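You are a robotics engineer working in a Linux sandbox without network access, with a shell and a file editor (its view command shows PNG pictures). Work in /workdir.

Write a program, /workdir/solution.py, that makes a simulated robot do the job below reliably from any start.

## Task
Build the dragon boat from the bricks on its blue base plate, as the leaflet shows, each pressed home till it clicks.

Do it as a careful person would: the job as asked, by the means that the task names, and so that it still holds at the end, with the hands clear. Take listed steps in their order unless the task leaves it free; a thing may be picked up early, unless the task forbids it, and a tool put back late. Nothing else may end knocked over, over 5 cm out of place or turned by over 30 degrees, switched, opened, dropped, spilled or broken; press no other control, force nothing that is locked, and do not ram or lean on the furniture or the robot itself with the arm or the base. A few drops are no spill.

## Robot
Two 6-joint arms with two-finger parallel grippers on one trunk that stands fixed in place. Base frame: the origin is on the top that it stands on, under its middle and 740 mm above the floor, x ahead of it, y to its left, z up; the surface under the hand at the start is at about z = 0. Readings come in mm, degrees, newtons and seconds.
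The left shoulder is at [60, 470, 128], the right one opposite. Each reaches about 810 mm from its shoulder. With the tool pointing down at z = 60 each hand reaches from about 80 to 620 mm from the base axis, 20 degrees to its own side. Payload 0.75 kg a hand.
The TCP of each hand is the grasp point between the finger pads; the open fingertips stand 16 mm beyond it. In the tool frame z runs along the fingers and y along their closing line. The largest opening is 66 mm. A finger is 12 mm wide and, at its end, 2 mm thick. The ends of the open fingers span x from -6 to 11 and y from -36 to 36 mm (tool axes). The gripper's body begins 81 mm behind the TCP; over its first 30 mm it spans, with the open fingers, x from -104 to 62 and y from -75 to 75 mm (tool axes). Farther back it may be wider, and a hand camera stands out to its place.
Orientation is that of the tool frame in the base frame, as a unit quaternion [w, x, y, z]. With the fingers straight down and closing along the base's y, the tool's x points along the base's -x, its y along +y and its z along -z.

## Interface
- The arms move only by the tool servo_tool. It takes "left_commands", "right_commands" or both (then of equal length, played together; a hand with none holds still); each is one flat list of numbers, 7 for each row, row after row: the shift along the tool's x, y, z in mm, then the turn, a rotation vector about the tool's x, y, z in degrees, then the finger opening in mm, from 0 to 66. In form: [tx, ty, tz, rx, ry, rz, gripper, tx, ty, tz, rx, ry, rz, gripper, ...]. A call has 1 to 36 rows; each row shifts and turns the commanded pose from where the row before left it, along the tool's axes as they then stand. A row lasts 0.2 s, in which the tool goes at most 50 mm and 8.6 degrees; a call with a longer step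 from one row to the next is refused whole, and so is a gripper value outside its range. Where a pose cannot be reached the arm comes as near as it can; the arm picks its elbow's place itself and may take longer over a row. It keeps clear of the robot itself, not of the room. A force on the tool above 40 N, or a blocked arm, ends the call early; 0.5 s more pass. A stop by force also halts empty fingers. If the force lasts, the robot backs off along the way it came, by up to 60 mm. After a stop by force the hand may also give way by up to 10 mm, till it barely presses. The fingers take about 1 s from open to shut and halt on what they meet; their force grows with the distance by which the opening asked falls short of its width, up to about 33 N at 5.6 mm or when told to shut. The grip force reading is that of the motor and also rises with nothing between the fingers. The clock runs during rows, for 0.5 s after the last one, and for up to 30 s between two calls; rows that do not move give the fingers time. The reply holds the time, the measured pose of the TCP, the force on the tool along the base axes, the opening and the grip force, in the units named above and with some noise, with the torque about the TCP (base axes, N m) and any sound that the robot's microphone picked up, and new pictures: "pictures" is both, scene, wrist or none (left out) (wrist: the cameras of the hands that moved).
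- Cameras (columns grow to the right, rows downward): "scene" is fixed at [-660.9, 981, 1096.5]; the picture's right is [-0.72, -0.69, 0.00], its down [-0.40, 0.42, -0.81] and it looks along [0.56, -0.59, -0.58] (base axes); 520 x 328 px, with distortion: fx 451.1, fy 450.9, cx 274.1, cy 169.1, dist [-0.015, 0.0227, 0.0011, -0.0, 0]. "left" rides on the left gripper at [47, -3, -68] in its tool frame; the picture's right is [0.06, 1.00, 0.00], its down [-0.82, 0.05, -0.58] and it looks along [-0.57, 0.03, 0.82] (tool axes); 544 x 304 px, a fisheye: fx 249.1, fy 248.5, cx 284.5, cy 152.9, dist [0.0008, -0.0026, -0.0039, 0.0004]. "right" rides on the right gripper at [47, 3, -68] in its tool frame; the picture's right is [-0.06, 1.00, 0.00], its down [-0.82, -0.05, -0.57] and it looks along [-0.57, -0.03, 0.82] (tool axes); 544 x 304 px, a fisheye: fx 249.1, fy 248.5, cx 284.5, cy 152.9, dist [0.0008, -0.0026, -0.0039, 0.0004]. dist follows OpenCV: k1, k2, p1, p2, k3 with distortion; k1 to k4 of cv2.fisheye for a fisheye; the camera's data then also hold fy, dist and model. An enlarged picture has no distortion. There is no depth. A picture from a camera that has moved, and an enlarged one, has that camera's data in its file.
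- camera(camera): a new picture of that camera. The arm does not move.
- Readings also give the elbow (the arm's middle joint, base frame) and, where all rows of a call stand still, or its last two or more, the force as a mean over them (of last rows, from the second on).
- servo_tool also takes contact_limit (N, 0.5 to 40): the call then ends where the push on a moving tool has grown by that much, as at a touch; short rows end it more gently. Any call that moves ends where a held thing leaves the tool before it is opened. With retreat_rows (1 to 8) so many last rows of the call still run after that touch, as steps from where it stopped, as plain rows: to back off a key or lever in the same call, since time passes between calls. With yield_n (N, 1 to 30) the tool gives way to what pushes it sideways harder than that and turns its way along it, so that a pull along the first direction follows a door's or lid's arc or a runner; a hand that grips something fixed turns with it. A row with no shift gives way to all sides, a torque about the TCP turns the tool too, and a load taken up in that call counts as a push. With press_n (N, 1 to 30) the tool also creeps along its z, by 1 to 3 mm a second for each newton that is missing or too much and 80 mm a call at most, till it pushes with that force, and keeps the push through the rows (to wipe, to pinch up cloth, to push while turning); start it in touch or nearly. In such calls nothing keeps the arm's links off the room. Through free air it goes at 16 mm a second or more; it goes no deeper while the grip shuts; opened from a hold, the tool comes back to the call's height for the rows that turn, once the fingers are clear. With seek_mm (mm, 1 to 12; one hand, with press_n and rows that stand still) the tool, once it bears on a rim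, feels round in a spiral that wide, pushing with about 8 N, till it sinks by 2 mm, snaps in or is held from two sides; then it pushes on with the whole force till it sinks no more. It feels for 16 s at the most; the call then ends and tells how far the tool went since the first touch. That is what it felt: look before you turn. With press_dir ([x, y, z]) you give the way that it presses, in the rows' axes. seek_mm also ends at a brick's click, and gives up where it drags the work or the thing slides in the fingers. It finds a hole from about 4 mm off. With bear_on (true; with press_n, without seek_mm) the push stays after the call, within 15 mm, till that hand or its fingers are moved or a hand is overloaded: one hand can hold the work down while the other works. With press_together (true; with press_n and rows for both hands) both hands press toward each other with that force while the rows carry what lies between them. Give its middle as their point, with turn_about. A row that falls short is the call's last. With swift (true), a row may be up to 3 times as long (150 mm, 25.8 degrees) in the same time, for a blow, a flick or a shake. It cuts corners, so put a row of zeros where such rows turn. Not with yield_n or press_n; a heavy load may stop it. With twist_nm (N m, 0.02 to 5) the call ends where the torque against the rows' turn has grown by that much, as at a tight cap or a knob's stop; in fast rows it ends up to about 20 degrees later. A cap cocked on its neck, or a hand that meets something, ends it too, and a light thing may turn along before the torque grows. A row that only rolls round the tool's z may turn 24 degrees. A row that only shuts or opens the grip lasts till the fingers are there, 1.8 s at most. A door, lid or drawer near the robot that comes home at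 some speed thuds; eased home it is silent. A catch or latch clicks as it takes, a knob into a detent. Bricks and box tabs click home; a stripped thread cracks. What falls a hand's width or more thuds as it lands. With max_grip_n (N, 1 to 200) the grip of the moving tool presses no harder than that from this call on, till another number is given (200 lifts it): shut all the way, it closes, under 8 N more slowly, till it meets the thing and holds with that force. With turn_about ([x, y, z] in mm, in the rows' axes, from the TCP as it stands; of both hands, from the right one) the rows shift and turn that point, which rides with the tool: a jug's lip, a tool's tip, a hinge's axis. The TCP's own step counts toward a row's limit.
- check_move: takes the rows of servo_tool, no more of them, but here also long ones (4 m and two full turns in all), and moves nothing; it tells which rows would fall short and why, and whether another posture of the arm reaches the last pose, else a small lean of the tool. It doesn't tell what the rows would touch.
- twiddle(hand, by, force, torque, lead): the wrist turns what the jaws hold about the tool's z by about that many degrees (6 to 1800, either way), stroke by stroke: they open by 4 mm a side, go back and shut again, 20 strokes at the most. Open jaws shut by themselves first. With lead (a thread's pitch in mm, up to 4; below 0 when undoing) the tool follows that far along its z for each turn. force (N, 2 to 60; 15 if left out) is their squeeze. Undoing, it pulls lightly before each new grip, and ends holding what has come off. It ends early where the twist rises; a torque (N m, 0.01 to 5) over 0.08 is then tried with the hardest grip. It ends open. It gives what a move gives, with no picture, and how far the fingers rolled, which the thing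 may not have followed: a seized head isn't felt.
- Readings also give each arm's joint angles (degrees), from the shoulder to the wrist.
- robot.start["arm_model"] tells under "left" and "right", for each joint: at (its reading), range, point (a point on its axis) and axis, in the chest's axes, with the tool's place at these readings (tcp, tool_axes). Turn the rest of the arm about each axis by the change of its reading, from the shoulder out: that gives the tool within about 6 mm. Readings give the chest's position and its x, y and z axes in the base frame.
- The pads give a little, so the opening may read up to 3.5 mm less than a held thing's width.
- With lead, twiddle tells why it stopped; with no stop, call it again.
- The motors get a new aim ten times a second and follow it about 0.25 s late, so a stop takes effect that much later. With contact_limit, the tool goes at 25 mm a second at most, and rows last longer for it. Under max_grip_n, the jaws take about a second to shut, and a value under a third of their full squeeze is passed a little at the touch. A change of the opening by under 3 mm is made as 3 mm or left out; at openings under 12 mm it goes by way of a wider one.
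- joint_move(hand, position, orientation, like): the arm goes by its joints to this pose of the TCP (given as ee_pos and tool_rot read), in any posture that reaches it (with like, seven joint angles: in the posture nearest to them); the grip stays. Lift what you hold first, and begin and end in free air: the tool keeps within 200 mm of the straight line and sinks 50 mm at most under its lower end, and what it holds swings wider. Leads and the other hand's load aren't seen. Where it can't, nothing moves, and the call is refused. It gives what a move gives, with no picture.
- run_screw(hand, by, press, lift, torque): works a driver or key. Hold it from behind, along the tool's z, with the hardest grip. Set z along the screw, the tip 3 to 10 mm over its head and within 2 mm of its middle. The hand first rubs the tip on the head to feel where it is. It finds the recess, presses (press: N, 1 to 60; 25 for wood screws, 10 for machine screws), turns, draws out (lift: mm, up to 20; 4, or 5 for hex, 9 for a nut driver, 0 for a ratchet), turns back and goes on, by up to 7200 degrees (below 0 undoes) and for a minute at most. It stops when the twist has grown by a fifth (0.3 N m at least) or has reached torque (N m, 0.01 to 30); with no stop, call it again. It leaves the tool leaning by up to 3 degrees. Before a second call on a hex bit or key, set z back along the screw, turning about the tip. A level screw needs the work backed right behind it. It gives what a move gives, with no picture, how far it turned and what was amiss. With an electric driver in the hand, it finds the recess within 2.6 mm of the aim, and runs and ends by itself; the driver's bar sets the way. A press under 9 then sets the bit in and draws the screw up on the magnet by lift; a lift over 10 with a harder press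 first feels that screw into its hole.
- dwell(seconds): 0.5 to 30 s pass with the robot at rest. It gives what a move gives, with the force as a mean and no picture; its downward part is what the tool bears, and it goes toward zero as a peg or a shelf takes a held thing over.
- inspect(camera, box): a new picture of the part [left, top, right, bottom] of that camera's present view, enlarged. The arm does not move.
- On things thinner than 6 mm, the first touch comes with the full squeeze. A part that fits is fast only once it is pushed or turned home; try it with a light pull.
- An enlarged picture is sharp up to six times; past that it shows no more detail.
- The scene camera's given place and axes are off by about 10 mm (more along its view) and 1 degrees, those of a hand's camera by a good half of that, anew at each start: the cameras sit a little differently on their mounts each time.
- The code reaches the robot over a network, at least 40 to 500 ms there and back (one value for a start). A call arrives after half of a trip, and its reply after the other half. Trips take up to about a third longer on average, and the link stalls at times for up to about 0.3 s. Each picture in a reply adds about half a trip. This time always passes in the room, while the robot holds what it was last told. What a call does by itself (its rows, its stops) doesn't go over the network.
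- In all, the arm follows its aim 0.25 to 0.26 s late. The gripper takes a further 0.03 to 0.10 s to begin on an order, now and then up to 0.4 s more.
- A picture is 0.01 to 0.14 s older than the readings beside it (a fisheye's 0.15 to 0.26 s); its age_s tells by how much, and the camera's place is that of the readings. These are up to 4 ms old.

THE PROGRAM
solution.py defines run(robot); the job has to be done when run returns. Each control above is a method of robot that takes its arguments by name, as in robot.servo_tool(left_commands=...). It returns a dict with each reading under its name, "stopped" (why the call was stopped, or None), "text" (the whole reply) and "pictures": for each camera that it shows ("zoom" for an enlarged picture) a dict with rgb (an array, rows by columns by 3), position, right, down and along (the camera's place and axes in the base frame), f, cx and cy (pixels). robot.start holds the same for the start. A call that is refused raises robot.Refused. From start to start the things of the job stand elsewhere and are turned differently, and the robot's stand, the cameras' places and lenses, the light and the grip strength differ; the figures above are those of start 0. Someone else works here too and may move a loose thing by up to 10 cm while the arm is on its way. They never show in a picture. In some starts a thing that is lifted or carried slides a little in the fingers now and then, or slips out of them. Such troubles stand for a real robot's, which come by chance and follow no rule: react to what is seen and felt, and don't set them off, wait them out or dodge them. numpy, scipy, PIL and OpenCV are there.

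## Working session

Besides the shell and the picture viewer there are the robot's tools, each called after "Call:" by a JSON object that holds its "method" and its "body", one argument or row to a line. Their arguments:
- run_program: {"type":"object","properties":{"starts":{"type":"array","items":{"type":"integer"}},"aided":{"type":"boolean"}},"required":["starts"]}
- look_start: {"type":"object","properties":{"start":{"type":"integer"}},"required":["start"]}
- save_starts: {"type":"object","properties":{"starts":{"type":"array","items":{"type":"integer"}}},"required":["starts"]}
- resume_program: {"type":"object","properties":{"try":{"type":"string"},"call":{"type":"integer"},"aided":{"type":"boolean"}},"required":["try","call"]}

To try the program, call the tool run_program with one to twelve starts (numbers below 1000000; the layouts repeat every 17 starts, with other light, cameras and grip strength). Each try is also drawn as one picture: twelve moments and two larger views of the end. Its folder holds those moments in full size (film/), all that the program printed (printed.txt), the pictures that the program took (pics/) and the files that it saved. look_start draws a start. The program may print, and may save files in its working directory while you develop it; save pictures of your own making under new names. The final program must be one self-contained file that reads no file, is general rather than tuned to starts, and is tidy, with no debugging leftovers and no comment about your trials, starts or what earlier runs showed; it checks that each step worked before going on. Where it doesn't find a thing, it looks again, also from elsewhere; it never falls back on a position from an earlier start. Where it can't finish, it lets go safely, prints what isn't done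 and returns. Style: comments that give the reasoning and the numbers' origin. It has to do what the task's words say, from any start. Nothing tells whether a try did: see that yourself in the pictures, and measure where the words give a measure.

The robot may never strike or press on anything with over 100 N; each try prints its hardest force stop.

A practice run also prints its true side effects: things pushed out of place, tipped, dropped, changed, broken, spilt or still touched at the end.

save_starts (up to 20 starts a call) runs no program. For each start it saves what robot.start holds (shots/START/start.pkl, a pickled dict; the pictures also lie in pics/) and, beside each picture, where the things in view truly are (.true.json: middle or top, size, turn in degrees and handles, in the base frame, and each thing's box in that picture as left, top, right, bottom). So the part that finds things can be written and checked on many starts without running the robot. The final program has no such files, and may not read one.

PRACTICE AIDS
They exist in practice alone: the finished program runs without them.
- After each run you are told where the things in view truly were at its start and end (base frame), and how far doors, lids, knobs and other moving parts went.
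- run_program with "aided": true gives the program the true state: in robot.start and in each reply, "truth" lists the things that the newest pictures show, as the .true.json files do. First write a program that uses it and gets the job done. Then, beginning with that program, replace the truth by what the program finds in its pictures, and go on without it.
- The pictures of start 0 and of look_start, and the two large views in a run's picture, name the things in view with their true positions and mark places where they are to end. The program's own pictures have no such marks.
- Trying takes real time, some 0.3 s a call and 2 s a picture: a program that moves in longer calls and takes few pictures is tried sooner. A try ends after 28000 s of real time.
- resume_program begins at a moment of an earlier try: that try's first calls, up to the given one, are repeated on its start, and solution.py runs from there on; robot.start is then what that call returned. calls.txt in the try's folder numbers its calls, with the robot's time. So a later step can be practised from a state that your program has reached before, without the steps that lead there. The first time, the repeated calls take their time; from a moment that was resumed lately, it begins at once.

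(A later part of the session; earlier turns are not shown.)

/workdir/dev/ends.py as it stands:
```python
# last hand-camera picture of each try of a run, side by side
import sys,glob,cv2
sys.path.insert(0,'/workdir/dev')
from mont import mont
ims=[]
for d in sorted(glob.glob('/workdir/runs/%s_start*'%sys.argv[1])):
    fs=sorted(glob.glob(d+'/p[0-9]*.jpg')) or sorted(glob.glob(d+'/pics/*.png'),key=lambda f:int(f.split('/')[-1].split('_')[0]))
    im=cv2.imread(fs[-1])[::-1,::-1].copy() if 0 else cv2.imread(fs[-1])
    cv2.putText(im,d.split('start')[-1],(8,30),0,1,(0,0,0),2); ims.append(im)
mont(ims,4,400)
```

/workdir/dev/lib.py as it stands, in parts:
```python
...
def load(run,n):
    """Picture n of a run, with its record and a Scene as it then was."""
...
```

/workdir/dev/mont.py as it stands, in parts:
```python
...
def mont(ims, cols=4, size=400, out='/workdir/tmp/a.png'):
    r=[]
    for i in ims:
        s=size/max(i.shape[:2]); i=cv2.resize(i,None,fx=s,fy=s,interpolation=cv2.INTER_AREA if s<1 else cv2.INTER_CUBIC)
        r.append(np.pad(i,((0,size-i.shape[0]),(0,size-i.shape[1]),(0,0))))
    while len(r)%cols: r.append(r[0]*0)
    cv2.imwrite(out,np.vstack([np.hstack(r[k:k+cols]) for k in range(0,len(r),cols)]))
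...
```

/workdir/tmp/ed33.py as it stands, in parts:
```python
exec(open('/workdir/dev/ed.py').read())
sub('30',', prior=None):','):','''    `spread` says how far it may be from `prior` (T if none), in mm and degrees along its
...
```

Call:
{"method": "run_program", "body": {
  "starts": [1003,3001,4011,5023,6002,7019,10006,2009,8013,9023,11006,12013]
}}

```text
start 1003: the program ran to its end; ended at 1610 s after 807 calls; force stops 0; side effects: none; picture: runs/031_start1003/film.png
truly, at the start (base frame, mm): blue base plate middle [221.0, -2.0, 14.0], turned 90.0 degrees; red two-by-four brick middle [314.0, 196.0, 21.0], turned 88.0 degrees; red two-by-two brick middle [409.0, -178.0, 21.0], turned 28.0 degrees; red two-by-four brick middle [229.0, 164.0, 21.0], turned 67.0 degrees; yellow two-by-four brick middle [315.0, -221.0, 21.0], turned 87.0 degrees; yellow two-by-four brick middle [379.0, 150.0, 21.0], turned -154.0 degrees; yellow two-by-four brick middle [398.0, -239.0, 21.0], turned 162.0 degrees; brown two-by-six building plate middle [298.0, -334.0, 14.0], turned 147.0 degrees; brown two-by-six building plate middle [374.0, -89.0, 14.0], turned 90.0 degrees; white two-by-two brick middle [270.0, 267.0, 21.0], turned -86.0 degrees; white two-by-two brick middle [403.0, 212.0, 21.0], turned 68.0 degrees; green two-by-two brick middle [354.0, 48.0, 21.0], turned 168.0 degrees; green two-by-two brick middle [427.0, 264.0, 21.0], turned 2.0 degrees; beige round brick middle [425.0, -13.0, 21.0], turned -70.0 degrees; beige round brick middle [449.0, -91.0, 21.0], turned 129.0 degrees; green two-by-two sloped brick middle [297.0, 360.0, 21.0], turned 138.0 degrees
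truly, at the end (base frame, mm): blue base plate middle [221.0, -6.0, 14.0], turned 91.0 degrees; red two-by-four brick middle [221.0, -54.0, 27.0], turned 91.0 degrees; red two-by-two brick middle [221.0, -6.0, 27.0], turned -90.0 degrees; red two-by-four brick middle [220.0, 42.0, 27.0], turned -89.0 degrees; yellow two-by-four brick middle [221.0, -6.0, 46.0], turned 91.0 degrees; yellow two-by-four brick middle [220.0, 58.0, 46.0], turned -89.0 degrees; yellow two-by-four brick middle [221.0, -70.0, 46.0], turned -89.0 degrees; brown two-by-six building plate middle [220.0, 26.0, 59.0], turned 0.0 degrees; brown two-by-six building plate middle [221.0, -22.0, 59.0], turned 1.0 degrees; white two-by-two brick middle [220.0, 26.0, 72.0], turned 90.0 degrees; white two-by-two brick middle [221.0, -22.0, 72.0], turned -179.0 degrees; green two-by-two brick middle [221.0, -86.0, 85.0], turned 91.0 degrees; green two-by-two brick middle [220.0, 74.0, 66.0], turned 91.0 degrees; beige round brick middle [221.0, -22.0, 91.0], turned -90.0 degrees; beige round brick middle [220.0, 26.0, 91.0], turned 90.0 degrees; green two-by-two sloped brick middle [220.0, 74.0, 85.0], turned -89.0 degrees
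The dragon boat is built.

start 3001: the program ran to its end; ended at 2015 s after 819 calls; force stops 0; side effects: none; picture: runs/031_start3001/film.png
truly, at the start (base frame, mm): blue base plate middle [161.0, -12.0, 14.0], turned -66.0 degrees; red two-by-four brick middle [314.0, 196.0, 21.0], turned 88.0 degrees; red two-by-two brick middle [298.0, -9.0, 21.0], turned 120.0 degrees; red two-by-four brick middle [298.0, 282.0, 21.0], turned -51.0 degrees; yellow two-by-four brick middle [377.0, -220.0, 21.0], turned -87.0 degrees; yellow two-by-four brick middle [371.0, 76.0, 21.0], turned -91.0 degrees; yellow two-by-four brick middle [274.0, -242.0, 21.0], turned 177.0 degrees; brown two-by-six building plate middle [149.0, -208.0, 13.0], turned 173.0 degrees; brown two-by-six building plate middle [374.0, -89.0, 14.0], turned 90.0 degrees; white two-by-two brick middle [347.0, 369.0, 21.0], turned -162.0 degrees; white two-by-two brick middle [364.0, 167.0, 21.0], turned 107.0 degrees; green two-by-two brick middle [445.0, -84.0, 21.0], turned -143.0 degrees; green two-by-two brick middle [149.0, 240.0, 17.0], turned 132.0 degrees; beige round brick middle [442.0, 40.0, 21.0], turned -98.0 degrees; beige round brick middle [287.0, 46.0, 21.0], turned -165.0 degrees; green two-by-two sloped brick middle [170.0, 299.0, 21.0], turned -11.0 degrees
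truly, at the end (base frame, mm): blue base plate middle [197.0, 5.0, 14.0], turned -90.0 degrees; red two-by-four brick middle [197.0, -43.0, 27.0], turned -90.0 degrees; red two-by-two brick middle [197.0, 5.0, 27.0], turned -89.0 degrees; red two-by-four brick middle [197.0, 53.0, 27.0], turned 90.0 degrees; yellow two-by-four brick middle [198.0, -59.0, 46.0], turned 90.0 degrees; yellow two-by-four brick middle [197.0, 69.0, 46.0], turned 90.0 degrees; yellow two-by-four brick middle [197.0, 5.0, 46.0], turned -90.0 degrees; brown two-by-six building plate middle [197.0, -11.0, 59.0], turned 0.0 degrees; brown two-by-six building plate middle [197.0, 37.0, 59.0], turned 1.0 degrees; white two-by-two brick middle [197.0, 37.0, 72.0], turned 91.0 degrees; white two-by-two brick middle [197.0, -11.0, 72.0], turned -90.0 degrees; green two-by-two brick middle [198.0, -75.0, 66.0], turned 0.0 degrees; green two-by-two brick middle [198.0, -75.0, 85.0], turned -89.0 degrees; beige round brick middle [197.0, -11.0, 91.0], turned 90.0 degrees; beige round brick middle [197.0, 37.0, 91.0], turned -89.0 degrees; green two-by-two sloped brick middle [196.0, 85.0, 85.0], turned -90.0 degrees
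The dragon boat is built.

start 4011: the program ran to its end; ended at 2281 s after 1071 calls; force stops 0; side effects: none; picture: runs/031_start4011/film.png
truly, at the start (base frame, mm): blue base plate middle [159.0, -115.0, 14.0], turned -98.0 degrees; red two-by-four brick middle [340.0, 128.0, 21.0], turned -173.0 degrees; red two-by-two brick middle [422.0, -27.0, 21.0], turned -73.0 degrees; red two-by-four brick middle [222.0, 116.0, 21.0], turned 62.0 degrees; yellow two-by-four brick middle [438.0, -164.0, 21.0], turned 56.0 degrees; yellow two-by-four brick middle [371.0, 26.0, 21.0], turned -91.0 degrees; yellow two-by-four brick middle [378.0, -326.0, 21.0], turned -173.0 degrees; brown two-by-six building plate middle [172.0, -309.0, 14.0], turned 34.0 degrees; brown two-by-six building plate middle [374.0, -139.0, 14.0], turned 90.0 degrees; white two-by-two brick middle [223.0, 308.0, 21.0], turned -48.0 degrees; white two-by-two brick middle [410.0, 158.0, 21.0], turned 119.0 degrees; green two-by-two brick middle [316.0, -5.0, 21.0], turned 91.0 degrees; green two-by-two brick middle [151.0, 213.0, 18.0], turned 120.0 degrees; beige round brick middle [319.0, -70.0, 21.0], turned 38.0 degrees; beige round brick middle [427.0, 93.0, 21.0], turned 23.0 degrees; green two-by-two sloped brick middle [152.0, 136.0, 18.0], turned 118.0 degrees
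truly, at the end (base frame, mm): blue base plate middle [207.0, -44.0, 14.0], turned -89.0 degrees; red two-by-four brick middle [208.0, -92.0, 27.0], turned 91.0 degrees; red two-by-two brick middle [207.0, -44.0, 27.0], turned -179.0 degrees; red two-by-four brick middle [207.0, 4.0, 27.0], turned 91.0 degrees; yellow two-by-four brick middle [208.0, -108.0, 46.0], turned 91.0 degrees; yellow two-by-four brick middle [206.0, 20.0, 46.0], turned -89.0 degrees; yellow two-by-four brick middle [207.0, -44.0, 46.0], turned 91.0 degrees; brown two-by-six building plate middle [207.0, -60.0, 59.0], turned -179.0 degrees; brown two-by-six building plate middle [207.0, -12.0, 59.0], turned 1.0 degrees; white two-by-two brick middle [207.0, -12.0, 72.0], turned -89.0 degrees; white two-by-two brick middle [207.0, -60.0, 72.0], turned 91.0 degrees; green two-by-two brick middle [206.0, 36.0, 66.0], turned 91.0 degrees; green two-by-two brick middle [208.0, -124.0, 85.0], turned -179.0 degrees; beige round brick middle [207.0, -12.0, 91.0], turned -89.0 degrees; beige round brick middle [207.0, -60.0, 91.0], turned -89.0 degrees; green two-by-two sloped brick middle [206.0, 36.0, 85.0], turned -89.0 degrees
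Trying again: the red 2x4 brick is not where it was seen.
The dragon boat is built.

start 5023: the program ran to its end; ended at 1844 s after 814 calls; force stops 0; side effects: none; picture: runs/031_start5023/film.png
truly, at the start (base frame, mm): blue base plate middle [186.0, 27.0, 14.0], turned 117.0 degrees; red two-by-four brick middle [371.0, 151.0, 21.0], turned 92.0 degrees; red two-by-two brick middle [338.0, -150.0, 21.0], turned -79.0 degrees; red two-by-four brick middle [222.0, 185.0, 21.0], turned 7.0 degrees; yellow two-by-four brick middle [428.0, -155.0, 21.0], turned 173.0 degrees; yellow two-by-four brick middle [433.0, -54.0, 21.0], turned 144.0 degrees; yellow two-by-four brick middle [406.0, -227.0, 21.0], turned -11.0 degrees; brown two-by-six building plate middle [190.0, -140.0, 14.0], turned -15.0 degrees; brown two-by-six building plate middle [367.0, -71.0, 14.0], turned 90.0 degrees; white two-by-two brick middle [179.0, 354.0, 21.0], turned -168.0 degrees; white two-by-two brick middle [361.0, 74.0, 21.0], turned -170.0 degrees; green two-by-two brick middle [318.0, -21.0, 21.0], turned 4.0 degrees; green two-by-two brick middle [240.0, 317.0, 21.0], turned 170.0 degrees; beige round brick middle [440.0, 135.0, 21.0], turned -55.0 degrees; beige round brick middle [366.0, 21.0, 21.0], turned 91.0 degrees; green two-by-two sloped brick middle [326.0, 347.0, 21.0], turned -160.0 degrees
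truly, at the end (base frame, mm): blue base plate middle [192.0, 9.0, 14.0], turned 90.0 degrees; red two-by-four brick middle [192.0, -39.0, 27.0], turned -90.0 degrees; red two-by-two brick middle [192.0, 9.0, 27.0], turned 1.0 degrees; red two-by-four brick middle [192.0, 57.0, 27.0], turned 90.0 degrees; yellow two-by-four brick middle [193.0, -55.0, 46.0], turned -90.0 degrees; yellow two-by-four brick middle [192.0, 73.0, 46.0], turned -90.0 degrees; yellow two-by-four brick middle [192.0, 9.0, 46.0], turned 91.0 degrees; brown two-by-six building plate middle [192.0, -7.0, 59.0], turned -179.0 degrees; brown two-by-six building plate middle [192.0, 41.0, 59.0], turned 1.0 degrees; white two-by-two brick middle [192.0, -7.0, 72.0], turned -179.0 degrees; white two-by-two brick middle [192.0, 41.0, 72.0], turned 1.0 degrees; green two-by-two brick middle [193.0, -71.0, 66.0], turned -180.0 degrees; green two-by-two brick middle [191.0, 89.0, 66.0], turned -90.0 degrees; beige round brick middle [192.0, 41.0, 91.0], turned 91.0 degrees; beige round brick middle [192.0, -7.0, 91.0], turned -89.0 degrees; green two-by-two sloped brick middle [192.0, 89.0, 85.0], turned -90.0 degrees
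Trying again: the beige round brick is not where it was seen.
The dragon boat is built.

start 6002: the program ran to its end; ended at 2307 s after 1045 calls; force stops 0; side effects: none; picture: runs/031_start6002/film.png
truly, at the start (base frame, mm): blue base plate middle [157.0, 25.0, 14.0], turned 103.0 degrees; red two-by-four brick middle [288.0, 222.0, 21.0], turned 110.0 degrees; red two-by-two brick middle [394.0, -89.0, 21.0], turned -158.0 degrees; red two-by-four brick middle [190.0, 346.0, 21.0], turned -156.0 degrees; yellow two-by-four brick middle [317.0, -162.0, 21.0], turned -87.0 degrees; yellow two-by-four brick middle [371.0, 76.0, 21.0], turned -91.0 degrees; yellow two-by-four brick middle [209.0, -153.0, 21.0], turned -96.0 degrees; brown two-by-six building plate middle [150.0, -214.0, 11.0], turned -80.0 degrees; brown two-by-six building plate middle [451.0, -30.0, 14.0], turned 87.0 degrees; white two-by-two brick middle [147.0, 205.0, 17.0], turned -143.0 degrees; white two-by-two brick middle [348.0, 209.0, 21.0], turned -50.0 degrees; green two-by-two brick middle [434.0, 181.0, 21.0], turned 99.0 degrees; green two-by-two brick middle [307.0, 322.0, 21.0], turned 5.0 degrees; beige round brick middle [371.0, 151.0, 21.0], turned 91.0 degrees; beige round brick middle [442.0, 79.0, 21.0], turned -155.0 degrees; green two-by-two sloped brick middle [356.0, 320.0, 21.0], turned -83.0 degrees
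truly, at the end (base frame, mm): blue base plate middle [205.0, 0.0, 14.0], turned 90.0 degrees; red two-by-four brick middle [206.0, 48.0, 27.0], turned -90.0 degrees; red two-by-two brick middle [205.0, 0.0, 27.0], turned -91.0 degrees; red two-by-four brick middle [205.0, -48.0, 27.0], turned 90.0 degrees; yellow two-by-four brick middle [205.0, -64.0, 46.0], turned 90.0 degrees; yellow two-by-four brick middle [206.0, 64.0, 46.0], turned 90.0 degrees; yellow two-by-four brick middle [205.0, 0.0, 46.0], turned 90.0 degrees; brown two-by-six building plate middle [206.0, 32.0, 59.0], turned 180.0 degrees; brown two-by-six building plate middle [205.0, -16.0, 59.0], turned 180.0 degrees; white two-by-two brick middle [205.0, -16.0, 72.0], turned 0.0 degrees; white two-by-two brick middle [206.0, 32.0, 72.0], turned 90.0 degrees; green two-by-two brick middle [205.0, -80.0, 85.0], turned 90.0 degrees; green two-by-two brick middle [206.0, 80.0, 65.0], turned -90.0 degrees; beige round brick middle [205.0, 32.0, 91.0], turned -90.0 degrees; beige round brick middle [205.0, -16.0, 91.0], turned 0.0 degrees; green two-by-two sloped brick middle [206.0, 80.0, 85.0], turned -90.0 degrees
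Trying again: stopped in row 6 (left hand): the held thing left the tool; the commanded pose is now the measured one.
The dragon boat is built.

start 7019: the program ran to its end; ended at 1673 s after 800 calls; force stops 0; side effects: none; picture: runs/031_start7019/film.png
truly, at the start (base frame, mm): blue base plate middle [214.0, 2.0, 14.0], turned 89.0 degrees; red two-by-four brick middle [337.0, 202.0, 21.0], turned 99.0 degrees; red two-by-two brick middle [304.0, -66.0, 21.0], turned -46.0 degrees; red two-by-four brick middle [168.0, 346.0, 21.0], turned -7.0 degrees; yellow two-by-four brick middle [315.0, -204.0, 21.0], turned 78.0 degrees; yellow two-by-four brick middle [371.0, 23.0, 21.0], turned 55.0 degrees; yellow two-by-four brick middle [209.0, -300.0, 21.0], turned -68.0 degrees; brown two-by-six building plate middle [152.0, -189.0, 14.0], turned 39.0 degrees; brown two-by-six building plate middle [400.0, -216.0, 14.0], turned 4.0 degrees; white two-by-two brick middle [429.0, 239.0, 21.0], turned 174.0 degrees; white two-by-two brick middle [421.0, 106.0, 21.0], turned -119.0 degrees; green two-by-two brick middle [439.0, -8.0, 21.0], turned 74.0 degrees; green two-by-two brick middle [239.0, 329.0, 21.0], turned 106.0 degrees; beige round brick middle [395.0, 185.0, 21.0], turned 152.0 degrees; beige round brick middle [375.0, -89.0, 21.0], turned 140.0 degrees; green two-by-two sloped brick middle [339.0, 349.0, 21.0], turned 127.0 degrees
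truly, at the end (base frame, mm): blue base plate middle [213.0, 1.0, 14.0], turned 90.0 degrees; red two-by-four brick middle [214.0, 49.0, 27.0], turned -90.0 degrees; red two-by-two brick middle [213.0, 1.0, 27.0], turned 180.0 degrees; red two-by-four brick middle [213.0, -47.0, 27.0], turned -90.0 degrees; yellow two-by-four brick middle [213.0, -63.0, 46.0], turned -90.0 degrees; yellow two-by-four brick middle [214.0, 65.0, 46.0], turned -90.0 degrees; yellow two-by-four brick middle [213.0, 1.0, 46.0], turned 90.0 degrees; brown two-by-six building plate middle [213.0, 33.0, 59.0], turned 180.0 degrees; brown two-by-six building plate middle [213.0, -15.0, 59.0], turned 0.0 degrees; white two-by-two brick middle [213.0, 33.0, 72.0], turned -90.0 degrees; white two-by-two brick middle [213.0, -15.0, 72.0], turned 0.0 degrees; green two-by-two brick middle [213.0, -79.0, 85.0], turned 180.0 degrees; green two-by-two brick middle [214.0, 81.0, 66.0], turned -90.0 degrees; beige round brick middle [213.0, 33.0, 91.0], turned -90.0 degrees; beige round brick middle [213.0, -15.0, 91.0], turned 0.0 degrees; green two-by-two sloped brick middle [214.0, 82.0, 85.0], turned -90.0 degrees
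The dragon boat is built.

start 10006: the program ran to its end; ended at 1896 s after 921 calls; force stops 0; side effects: none; picture: runs/031_start10006/film.png
truly, at the start (base frame, mm): blue base plate middle [221.0, -2.0, 14.0], turned 90.0 degrees; red two-by-four brick middle [314.0, 196.0, 21.0], turned 88.0 degrees; red two-by-two brick middle [326.0, -202.0, 21.0], turned 88.0 degrees; red two-by-four brick middle [213.0, 271.0, 21.0], turned -75.0 degrees; yellow two-by-four brick middle [411.0, -204.0, 21.0], turned -127.0 degrees; yellow two-by-four brick middle [431.0, -1.0, 21.0], turned -99.0 degrees; yellow two-by-four brick middle [226.0, -336.0, 21.0], turned -40.0 degrees; brown two-by-six building plate middle [153.0, -241.0, 13.0], turned 136.0 degrees; brown two-by-six building plate middle [374.0, -89.0, 14.0], turned 90.0 degrees; white two-by-two brick middle [189.0, 153.0, 21.0], turned -180.0 degrees; white two-by-two brick middle [374.0, 212.0, 21.0], turned 89.0 degrees; green two-by-two brick middle [446.0, 217.0, 21.0], turned 5.0 degrees; green two-by-two brick middle [188.0, 360.0, 21.0], turned 141.0 degrees; beige round brick middle [444.0, -97.0, 21.0], turned 74.0 degrees; beige round brick middle [367.0, 153.0, 21.0], turned -101.0 degrees; green two-by-two sloped brick middle [309.0, 313.0, 21.0], turned -64.0 degrees
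truly, at the end (base frame, mm): blue base plate middle [219.0, -3.0, 14.0], turned 91.0 degrees; red two-by-four brick middle [219.0, -51.0, 27.0], turned -89.0 degrees; red two-by-two brick middle [219.0, -3.0, 27.0], turned 91.0 degrees; red two-by-four brick middle [218.0, 45.0, 27.0], turned 91.0 degrees; yellow two-by-four brick middle [219.0, -67.0, 46.0], turned 91.0 degrees; yellow two-by-four brick middle [218.0, 61.0, 46.0], turned -89.0 degrees; yellow two-by-four brick middle [219.0, -3.0, 46.0], turned 91.0 degrees; brown two-by-six building plate middle [218.0, 29.0, 59.0], turned 0.0 degrees; brown two-by-six building plate middle [219.0, -19.0, 59.0], turned -179.0 degrees; white two-by-two brick middle [218.0, 29.0, 72.0], turned 0.0 degrees; white two-by-two brick middle [219.0, -19.0, 72.0], turned -180.0 degrees; green two-by-two brick middle [219.0, -83.0, 85.0], turned -179.0 degrees; green two-by-two brick middle [219.0, -83.0, 66.0], turned -89.0 degrees; beige round brick middle [219.0, -19.0, 91.0], turned -90.0 degrees; beige round brick middle [218.0, 29.0, 91.0], turned 0.0 degrees; green two-by-two sloped brick middle [218.0, 77.0, 85.0], turned -90.0 degrees
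Trying again: the orange 1x2 brick does not show at its place.
The dragon boat is built.

start 2009: the program ran to its end; ended at 1821 s after 769 calls; force stops 0; side effects: none; picture: runs/031_start2009/film.png
truly, at the start (base frame, mm): blue base plate middle [205.0, -5.0, 14.0], turned 91.0 degrees; red two-by-four brick middle [391.0, 193.0, 21.0], turned -4.0 degrees; red two-by-two brick middle [335.0, -214.0, 21.0], turned 170.0 degrees; red two-by-four brick middle [299.0, 362.0, 21.0], turned -35.0 degrees; yellow two-by-four brick middle [425.0, -146.0, 21.0], turned 33.0 degrees; yellow two-by-four brick middle [353.0, 76.0, 21.0], turned -90.0 degrees; yellow two-by-four brick middle [207.0, -174.0, 21.0], turned -78.0 degrees; brown two-by-six building plate middle [175.0, -300.0, 14.0], turned 109.0 degrees; brown two-by-six building plate middle [359.0, -90.0, 14.0], turned 91.0 degrees; white two-by-two brick middle [182.0, 156.0, 21.0], turned 39.0 degrees; white two-by-two brick middle [419.0, 78.0, 21.0], turned 91.0 degrees; green two-by-two brick middle [299.0, 43.0, 21.0], turned 92.0 degrees; green two-by-two brick middle [391.0, 262.0, 21.0], turned 105.0 degrees; beige round brick middle [346.0, -8.0, 21.0], turned 24.0 degrees; beige round brick middle [405.0, 131.0, 21.0], turned -73.0 degrees; green two-by-two sloped brick middle [238.0, 229.0, 21.0], turned 161.0 degrees
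truly, at the end (base frame, mm): blue base plate middle [205.0, -10.0, 14.0], turned 92.0 degrees; red two-by-four brick middle [206.0, -57.0, 27.0], turned -88.0 degrees; red two-by-two brick middle [205.0, -10.0, 27.0], turned -178.0 degrees; red two-by-four brick middle [203.0, 38.0, 27.0], turned 92.0 degrees; yellow two-by-four brick middle [206.0, -73.0, 46.0], turned -88.0 degrees; yellow two-by-four brick middle [203.0, 54.0, 46.0], turned 92.0 degrees; yellow two-by-four brick middle [205.0, -10.0, 46.0], turned 92.0 degrees; brown two-by-six building plate middle [204.0, 22.0, 59.0], turned 1.0 degrees; brown two-by-six building plate middle [205.0, -26.0, 59.0], turned 2.0 degrees; white two-by-two brick middle [204.0, 22.0, 72.0], turned -179.0 degrees; white two-by-two brick middle [205.0, -26.0, 72.0], turned -88.0 degrees; green two-by-two brick middle [207.0, -89.0, 85.0], turned 1.0 degrees; green two-by-two brick middle [202.0, 70.0, 66.0], turned -88.0 degrees; beige round brick middle [205.0, -26.0, 91.0], turned -88.0 degrees; beige round brick middle [204.0, 22.0, 91.0], turned 91.0 degrees; green two-by-two sloped brick middle [202.0, 70.0, 85.0], turned -88.0 degrees
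The dragon boat is built.

start 8013: the program ran to its end; ended at 1588 s after 819 calls; force stops 0; side effects: none; picture: runs/031_start8013/film.png
truly, at the start (base frame, mm): blue base plate middle [194.0, 34.0, 14.0], turned 87.0 degrees; red two-by-four brick middle [314.0, 196.0, 21.0], turned 88.0 degrees; red two-by-two brick middle [311.0, -151.0, 21.0], turned 92.0 degrees; red two-by-four brick middle [257.0, 195.0, 21.0], turned -88.0 degrees; yellow two-by-four brick middle [423.0, -194.0, 21.0], turned 148.0 degrees; yellow two-by-four brick middle [436.0, -18.0, 21.0], turned -61.0 degrees; yellow two-by-four brick middle [295.0, -288.0, 21.0], turned -80.0 degrees; brown two-by-six building plate middle [170.0, -153.0, 14.0], turned 51.0 degrees; brown two-by-six building plate middle [374.0, -89.0, 14.0], turned 90.0 degrees; white two-by-two brick middle [327.0, 367.0, 21.0], turned -16.0 degrees; white two-by-two brick middle [374.0, 212.0, 21.0], turned 89.0 degrees; green two-by-two brick middle [426.0, 62.0, 21.0], turned 138.0 degrees; green two-by-two brick middle [214.0, 324.0, 21.0], turned -137.0 degrees; beige round brick middle [371.0, 151.0, 21.0], turned 91.0 degrees; beige round brick middle [450.0, 171.0, 21.0], turned 92.0 degrees; green two-by-two sloped brick middle [431.0, 226.0, 21.0], turned -163.0 degrees
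truly, at the end (base frame, mm): blue base plate middle [202.0, 22.0, 14.0], turned 90.0 degrees; red two-by-four brick middle [202.0, -26.0, 27.0], turned -90.0 degrees; red two-by-two brick middle [202.0, 22.0, 27.0], turned -90.0 degrees; red two-by-four brick middle [201.0, 70.0, 27.0], turned 90.0 degrees; yellow two-by-four brick middle [202.0, -42.0, 46.0], turned -90.0 degrees; yellow two-by-four brick middle [201.0, 86.0, 46.0], turned -90.0 degrees; yellow two-by-four brick middle [202.0, 22.0, 46.0], turned 90.0 degrees; brown two-by-six building plate middle [202.0, 54.0, 59.0], turned -180.0 degrees; brown two-by-six building plate middle [202.0, 5.0, 59.0], turned 0.0 degrees; white two-by-two brick middle [202.0, 54.0, 72.0], turned 90.0 degrees; white two-by-two brick middle [202.0, 5.0, 72.0], turned -180.0 degrees; green two-by-two brick middle [202.0, -59.0, 85.0], turned -180.0 degrees; green two-by-two brick middle [201.0, 102.0, 66.0], turned 0.0 degrees; beige round brick middle [201.0, 53.0, 91.0], turned -90.0 degrees; beige round brick middle [202.0, 5.0, 91.0], turned -90.0 degrees; green two-by-two sloped brick middle [201.0, 102.0, 85.0], turned -90.0 degrees
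The dragon boat is built.

start 9023: the program ran to its end; ended at 1584 s after 783 calls; force stops 0; side effects: none; picture: runs/031_start9023/film.png
truly, at the start (base frame, mm): blue base plate middle [221.0, -2.0, 14.0], turned 90.0 degrees; red two-by-four brick middle [437.0, 216.0, 21.0], turned -59.0 degrees; red two-by-two brick middle [426.0, -200.0, 21.0], turned 178.0 degrees; red two-by-four brick middle [149.0, 181.0, 18.0], turned 126.0 degrees; yellow two-by-four brick middle [303.0, -165.0, 21.0], turned -170.0 degrees; yellow two-by-four brick middle [442.0, 128.0, 21.0], turned -104.0 degrees; yellow two-by-four brick middle [245.0, -295.0, 21.0], turned 175.0 degrees; brown two-by-six building plate middle [351.0, -286.0, 14.0], turned -5.0 degrees; brown two-by-six building plate middle [374.0, -89.0, 14.0], turned 90.0 degrees; white two-by-two brick middle [426.0, 289.0, 21.0], turned -125.0 degrees; white two-by-two brick middle [382.0, 93.0, 21.0], turned 63.0 degrees; green two-by-two brick middle [309.0, -4.0, 21.0], turned -22.0 degrees; green two-by-two brick middle [260.0, 167.0, 21.0], turned -22.0 degrees; beige round brick middle [371.0, 151.0, 21.0], turned 91.0 degrees; beige round brick middle [460.0, -108.0, 21.0], turned -92.0 degrees; green two-by-two sloped brick middle [194.0, 267.0, 21.0], turned -79.0 degrees
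truly, at the end (base frame, mm): blue base plate middle [222.0, -5.0, 14.0], turned 91.0 degrees; red two-by-four brick middle [221.0, 43.0, 27.0], turned 91.0 degrees; red two-by-two brick middle [222.0, -5.0, 27.0], turned -89.0 degrees; red two-by-four brick middle [222.0, -53.0, 27.0], turned -89.0 degrees; yellow two-by-four brick middle [222.0, -69.0, 46.0], turned 91.0 degrees; yellow two-by-four brick middle [221.0, 59.0, 46.0], turned -89.0 degrees; yellow two-by-four brick middle [222.0, -5.0, 46.0], turned -89.0 degrees; brown two-by-six building plate middle [221.0, 27.0, 59.0], turned -179.0 degrees; brown two-by-six building plate middle [222.0, -21.0, 59.0], turned 1.0 degrees; white two-by-two brick middle [221.0, 27.0, 72.0], turned 1.0 degrees; white two-by-two brick middle [222.0, -21.0, 72.0], turned -179.0 degrees; green two-by-two brick middle [222.0, -85.0, 65.0], turned 91.0 degrees; green two-by-two brick middle [221.0, 75.0, 66.0], turned 91.0 degrees; beige round brick middle [221.0, 27.0, 91.0], turned -89.0 degrees; beige round brick middle [222.0, -21.0, 91.0], turned -89.0 degrees; green two-by-two sloped brick middle [221.0, 75.0, 85.0], turned -89.0 degrees
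The dragon boat is built.

start 11006: the program ran to its end; ended at 1779 s after 864 calls; force stops 0; side effects: none; picture: runs/031_start11006/film.png
truly, at the start (base frame, mm): blue base plate middle [221.0, -2.0, 14.0], turned 90.0 degrees; red two-by-four brick middle [314.0, 196.0, 21.0], turned 88.0 degrees; red two-by-two brick middle [310.0, -222.0, 21.0], turned 41.0 degrees; red two-by-four brick middle [157.0, 183.0, 20.0], turned 174.0 degrees; yellow two-by-four brick middle [386.0, -182.0, 21.0], turned 35.0 degrees; yellow two-by-four brick middle [347.0, 47.0, 21.0], turned -13.0 degrees; yellow two-by-four brick middle [317.0, -303.0, 21.0], turned 129.0 degrees; brown two-by-six building plate middle [179.0, -205.0, 14.0], turned 126.0 degrees; brown two-by-six building plate middle [374.0, -89.0, 14.0], turned 90.0 degrees; white two-by-two brick middle [248.0, 206.0, 21.0], turned 30.0 degrees; white two-by-two brick middle [441.0, 185.0, 21.0], turned 72.0 degrees; green two-by-two brick middle [459.0, 132.0, 21.0], turned 78.0 degrees; green two-by-two brick middle [197.0, 240.0, 21.0], turned 2.0 degrees; beige round brick middle [371.0, 151.0, 21.0], turned 91.0 degrees; beige round brick middle [442.0, -9.0, 21.0], turned 92.0 degrees; green two-by-two sloped brick middle [374.0, 347.0, 21.0], turned -138.0 degrees
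truly, at the end (base frame, mm): blue base plate middle [219.0, -1.0, 14.0], turned 90.0 degrees; red two-by-four brick middle [219.0, 47.0, 27.0], turned -90.0 degrees; red two-by-two brick middle [219.0, -1.0, 27.0], turned -90.0 degrees; red two-by-four brick middle [220.0, -49.0, 27.0], turned -90.0 degrees; yellow two-by-four brick middle [219.0, -1.0, 46.0], turned 90.0 degrees; yellow two-by-four brick middle [219.0, 63.0, 46.0], turned 90.0 degrees; yellow two-by-four brick middle [220.0, -65.0, 46.0], turned -90.0 degrees; brown two-by-six building plate middle [219.0, 31.0, 59.0], turned 0.0 degrees; brown two-by-six building plate middle [219.0, -17.0, 59.0], turned 0.0 degrees; white two-by-two brick middle [219.0, 31.0, 72.0], turned -180.0 degrees; white two-by-two brick middle [219.0, -17.0, 72.0], turned -179.0 degrees; green two-by-two brick middle [220.0, -82.0, 85.0], turned 90.0 degrees; green two-by-two brick middle [219.0, 79.0, 66.0], turned -180.0 degrees; beige round brick middle [219.0, 31.0, 91.0], turned -89.0 degrees; beige round brick middle [219.0, -18.0, 91.0], turned 91.0 degrees; green two-by-two sloped brick middle [219.0, 79.0, 85.0], turned -90.0 degrees
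The dragon boat is built.

start 12013: the program ran to its end; ended at 2287 s after 941 calls; force stops 0; side effects: none; picture: runs/031_start12013/film.png
truly, at the start (base frame, mm): blue base plate middle [159.0, 148.0, 14.0], turned 172.0 degrees; red two-by-four brick middle [314.0, 96.0, 21.0], turned 89.0 degrees; red two-by-two brick middle [455.0, -239.0, 21.0], turned 23.0 degrees; red two-by-four brick middle [316.0, 257.0, 21.0], turned 177.0 degrees; yellow two-by-four brick middle [365.0, -313.0, 21.0], turned -143.0 degrees; yellow two-by-four brick middle [385.0, -37.0, 21.0], turned -35.0 degrees; yellow two-by-four brick middle [328.0, -421.0, 21.0], turned 13.0 degrees; brown two-by-six building plate middle [200.0, -80.0, 14.0], turned -83.0 degrees; brown two-by-six building plate middle [426.0, -115.0, 14.0], turned 8.0 degrees; white two-by-two brick middle [393.0, 247.0, 21.0], turned -118.0 degrees; white two-by-two brick middle [363.0, 72.0, 21.0], turned 81.0 degrees; green two-by-two brick middle [312.0, -71.0, 21.0], turned 95.0 degrees; green two-by-two brick middle [207.0, 246.0, 21.0], turned -116.0 degrees; beige round brick middle [440.0, 79.0, 21.0], turned 148.0 degrees; green two-by-two sloped brick middle [441.0, 147.0, 21.0], turned -169.0 degrees; green two-by-two brick middle [313.0, -117.0, 21.0], turned -88.0 degrees
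truly, at the end (base frame, mm): blue base plate middle [208.0, -3.0, 14.0], turned 90.0 degrees; red two-by-four brick middle [208.0, -51.0, 27.0], turned 90.0 degrees; red two-by-two brick middle [208.0, -3.0, 27.0], turned -180.0 degrees; red two-by-four brick middle [208.0, 45.0, 27.0], turned -90.0 degrees; yellow two-by-four brick middle [209.0, -67.0, 46.0], turned -90.0 degrees; yellow two-by-four brick middle [208.0, 61.0, 46.0], turned 90.0 degrees; yellow two-by-four brick middle [208.0, -3.0, 46.0], turned -90.0 degrees; brown two-by-six building plate middle [208.0, -19.0, 59.0], turned -179.0 degrees; brown two-by-six building plate middle [208.0, 29.0, 59.0], turned 1.0 degrees; white two-by-two brick middle [208.0, 29.0, 72.0], turned 1.0 degrees; white two-by-two brick middle [208.0, -19.0, 72.0], turned -179.0 degrees; green two-by-two brick middle [209.0, -83.0, 85.0], turned -90.0 degrees; green two-by-two brick middle [207.0, 77.0, 66.0], turned 1.0 degrees; beige round brick middle [208.0, -19.0, 91.0], turned -179.0 degrees; beige round brick middle [208.0, 29.0, 91.0], turned -89.0 degrees; green two-by-two sloped brick middle [207.0, 77.0, 85.0], turned -90.0 degrees
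The dragon boat is built.
```

```bash
cd /workdir; python dev/ends.py 031; head -5 runs/031_start10006/calls.txt | cut -c1-300; tail -3 runs/031_start10006/calls.txt | cut -c1-300; grep -c -i click runs/031_*/calls.txt; cat runs/031_start10006/printed.txt
```

```text
1 4.4 s servo_tool
2 8.3 s servo_tool
3 12.2 s servo_tool
4 12.3 s inspect
5 12.6 s inspect
919 1889.5 s servo_tool
920 1889.7 s inspect
921 1895.8 s servo_tool
runs/031_start10006/calls.txt:0
runs/031_start1003/calls.txt:0
runs/031_start11006/calls.txt:0
runs/031_start12013/calls.txt:0
runs/031_start2009/calls.txt:0
runs/031_start3001/calls.txt:0
runs/031_start4011/calls.txt:0
runs/031_start5023/calls.txt:0
runs/031_start6002/calls.txt:0
runs/031_start7019/calls.txt:0
runs/031_start8013/calls.txt:0
runs/031_start9023/calls.txt:0
Trying again: the orange 1x2 brick does not show at its place.
The dragon boat is built.
```

View /workdir/tmp/a.png

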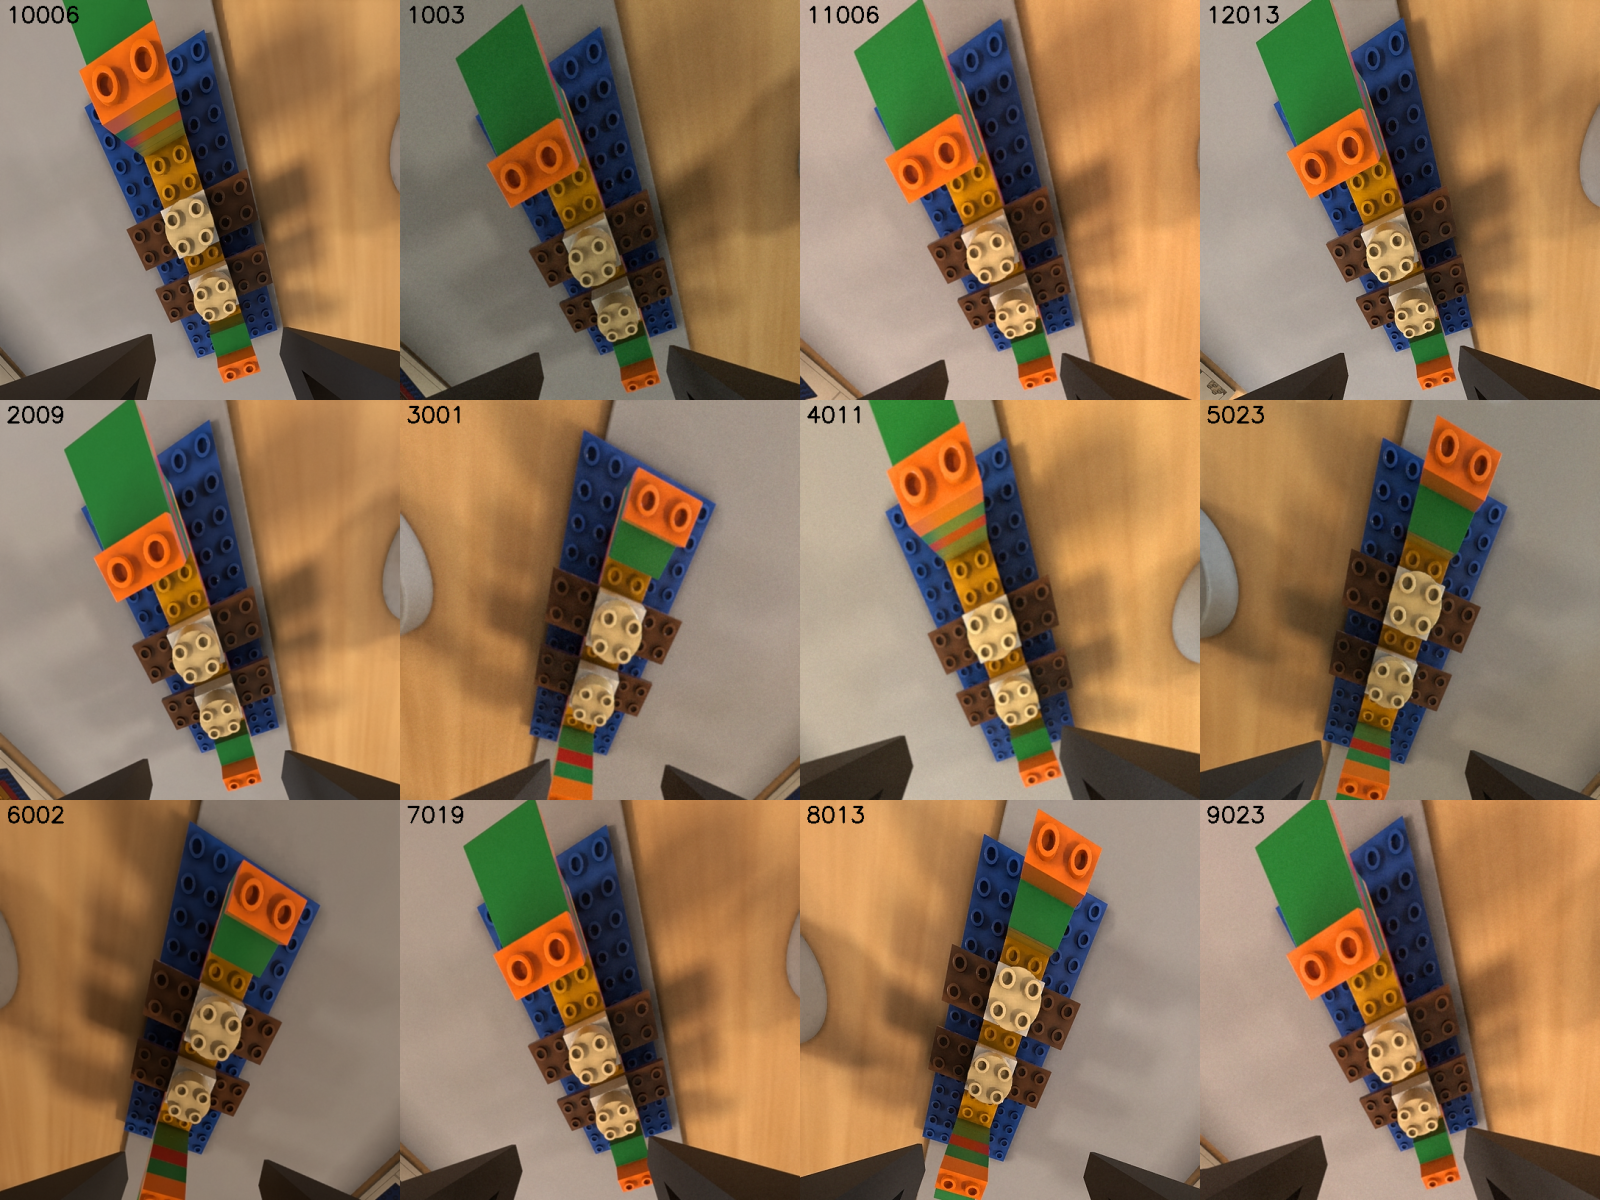

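```bash
cd /workdir; python - <<'EOF'
import glob,json,cv2,sys,numpy as np
sys.path.insert(0,'dev')
from mont import mont
d='runs/031_start10006'
fs=sorted(glob.glob(d+'/pics/*zoom.png'),key=lambda f:int(f.split('/')[-1].split('_')[0]))
print(len(fs))
for f in fs[-95:]:
    j=json.load(open(f[:-4]+'.json')); print(f.split('/')[-1].split('_')[0],np.round(j['position']).astype(int).tolist(),end=' | ')
EOF
```

```text
251
613 [324, 159, 126] | 617 [324, 158, 100] | 620 [324, 158, 128] | 623 [224, -14, 201] | 626 [225, -16, 178] | 630 [225, -14, 174] | 636 [225, -12, 200] | 639 [430, -139, 144] | 643 [431, -141, 124] | 645 [431, -141, 101] | 648 [430, -141, 126] | 651 [224, 19, 202] | 654 [224, 19, 181] | 656 [223, 20, 176] | 661 [224, 23, 200] | 667 [441, 262, 144] | 669 [439, 261, 125] | 671 [438, 261, 101] | 674 [437, 261, 128] | 677 [270, 16, 137] | 681 [271, 16, 129] | 686 [275, 19, 149] | 692 [273, 20, 127] | 697 [273, 20, 104] | 700 [272, 21, 130] | 704 [218, -131, 197] | 706 [218, -132, 175] | 708 [218, -132, 170] | 714 [219, -131, 195] | 717 [329, 406, 145] | 721 [327, 406, 122] | 725 [327, 406, 99] | 728 [326, 406, 130] | 731 [216, 130, 214] | 736 [214, 130, 192] | 738 [214, 131, 188] | 744 [214, 130, 213] | 747 [438, 196, 142] | 751 [440, 196, 124] | 753 [440, 197, 100] | 756 [440, 197, 127] | 758 [367, 8, 135] | 762 [368, 7, 128] | 767 [325, -56, 143] | 772 [324, -54, 126] | 776 [324, -55, 100] | 779 [324, -56, 127] | 783 [221, -45, 218] | 786 [222, -43, 193] | 788 [223, -44, 188] | 795 [224, -43, 214] | 798 [272, -80, 144] | 806 [273, -80, 124] | 809 [273, -80, 99] | 812 [273, -82, 126] | 817 [266, -111, 129] | 821 [268, -109, 130] | 825 [229, -147, 149] | 829 [232, -147, 129] | 834 [229, -147, 104] | 837 [229, -148, 134] | 840 [219, -131, 234] | 842 [219, -132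, 213] | 844 [219, -131, 209] | 854 [218, -126, 234] | 858 [294, -306, 143] | 861 [296, -306, 123] | 865 [296, -307, 98] | 868 [294, -309, 128] | 872 [224, -30, 252] | 875 [223, -30, 232] | 878 [222, -32, 228] | 886 [223, -34, 228] | 907 [223, -32, 229] | 911 [224, -31, 232] | 913 [224, -31, 229] | 925 [222, -33, 228] | 934 [223, -32, 227] | 936 [223, -30, 223] | 938 [223, -30, 223] | 943 [221, -33, 254] | 948 [204, -33, 302] | 951 [200, -105, 301] | 953 [175, -99, 298] | 955 [266, -102, 300] | 957 [147, -56, 297] | 959 [208, -134, 268] | 962 [208, -133, 246] | 966 [208, -130, 224] | 969 [209, -129, 253] | 971 [218, -120, 253] | 973 [217, -119, 233] | 975 [218, -119, 228] | 981 [218, -120, 251] | 983 [202, -33, 300] | 
```

```bash
cd /workdir; cat > dev/pics.py <<'EOF'
# pics.py runfolder cols size n n ... : the program's own pictures, numbered
import sys,cv2
sys.path.insert(0,'/workdir/dev')
from mont import mont
ims=[]
for n in sys.argv[4:]:
    im=cv2.imread('/workdir/runs/%s/pics/%03d_zoom.png'%(sys.argv[1],int(n))); cv2.putText(im,n,(8,34),0,1.2,(255,0,255),2); ims.append(im)
mont(ims,int(sys.argv[2]),int(sys.argv[3]))
EOF
python dev/pics.py 031_start10006 5 310 875 878 886 907 913 925 934 938 943 948 951 959 966 975 981; sed -n '845,921p' runs/031_start10006/calls.txt | awk '{printf "%s:%s%s ",$1,$2,substr($4,1,1)}'
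```

```text
845:1756.0s 846:1756.2i 847:1757.8s 848:1759.9s 849:1762.0s 850:1762.1i 851:1764.2s 852:1764.3i 853:1766.4s 854:1767.7s 855:1769.0s 856:1770.2s 857:1771.9s 858:1774.2s 859:1775.4s 860:1776.9s 861:1778.4s 862:1779.6s 863:1779.8i 864:1781.1s 865:1782.8s 866:1784.2s 867:1785.7s 868:1787.2s 869:1789.4s 870:1791.7s 871:1794.0s 872:1794.1i 873:1796.6s 874:1796.7i 875:1799.2s 876:1799.4i 877:1801.0s 878:1802.9s 879:1805.6s 880:1808.0s 881:1808.2i 882:1810.1s 883:1818.1s 884:1819.6s 885:1821.6s 886:1821.8i 887:1825.2s 888:1827.2s 889:1827.4i 890:1833.4s 891:1833.6i 892:1839.8s 893:1839.9i 894:1848.7s 895:1848.8i 896:1852.5s 897:1852.7i 898:1855.8s 899:1857.9s 900:1858.0i 901:1860.6s 902:1862.7s 903:1862.8i 904:1864.8s 905:1867.2s 906:1867.4i 907:1870.2s 908:1870.3i 909:1873.0s 910:1873.2i 911:1875.3s 912:1875.5i 913:1877.8s 914:1880.1s 915:1881.5s 916:1883.4s 917:1886.0s 918:1886.2i 919:1889.5s 920:1889.7i 921:1895.8s 
```

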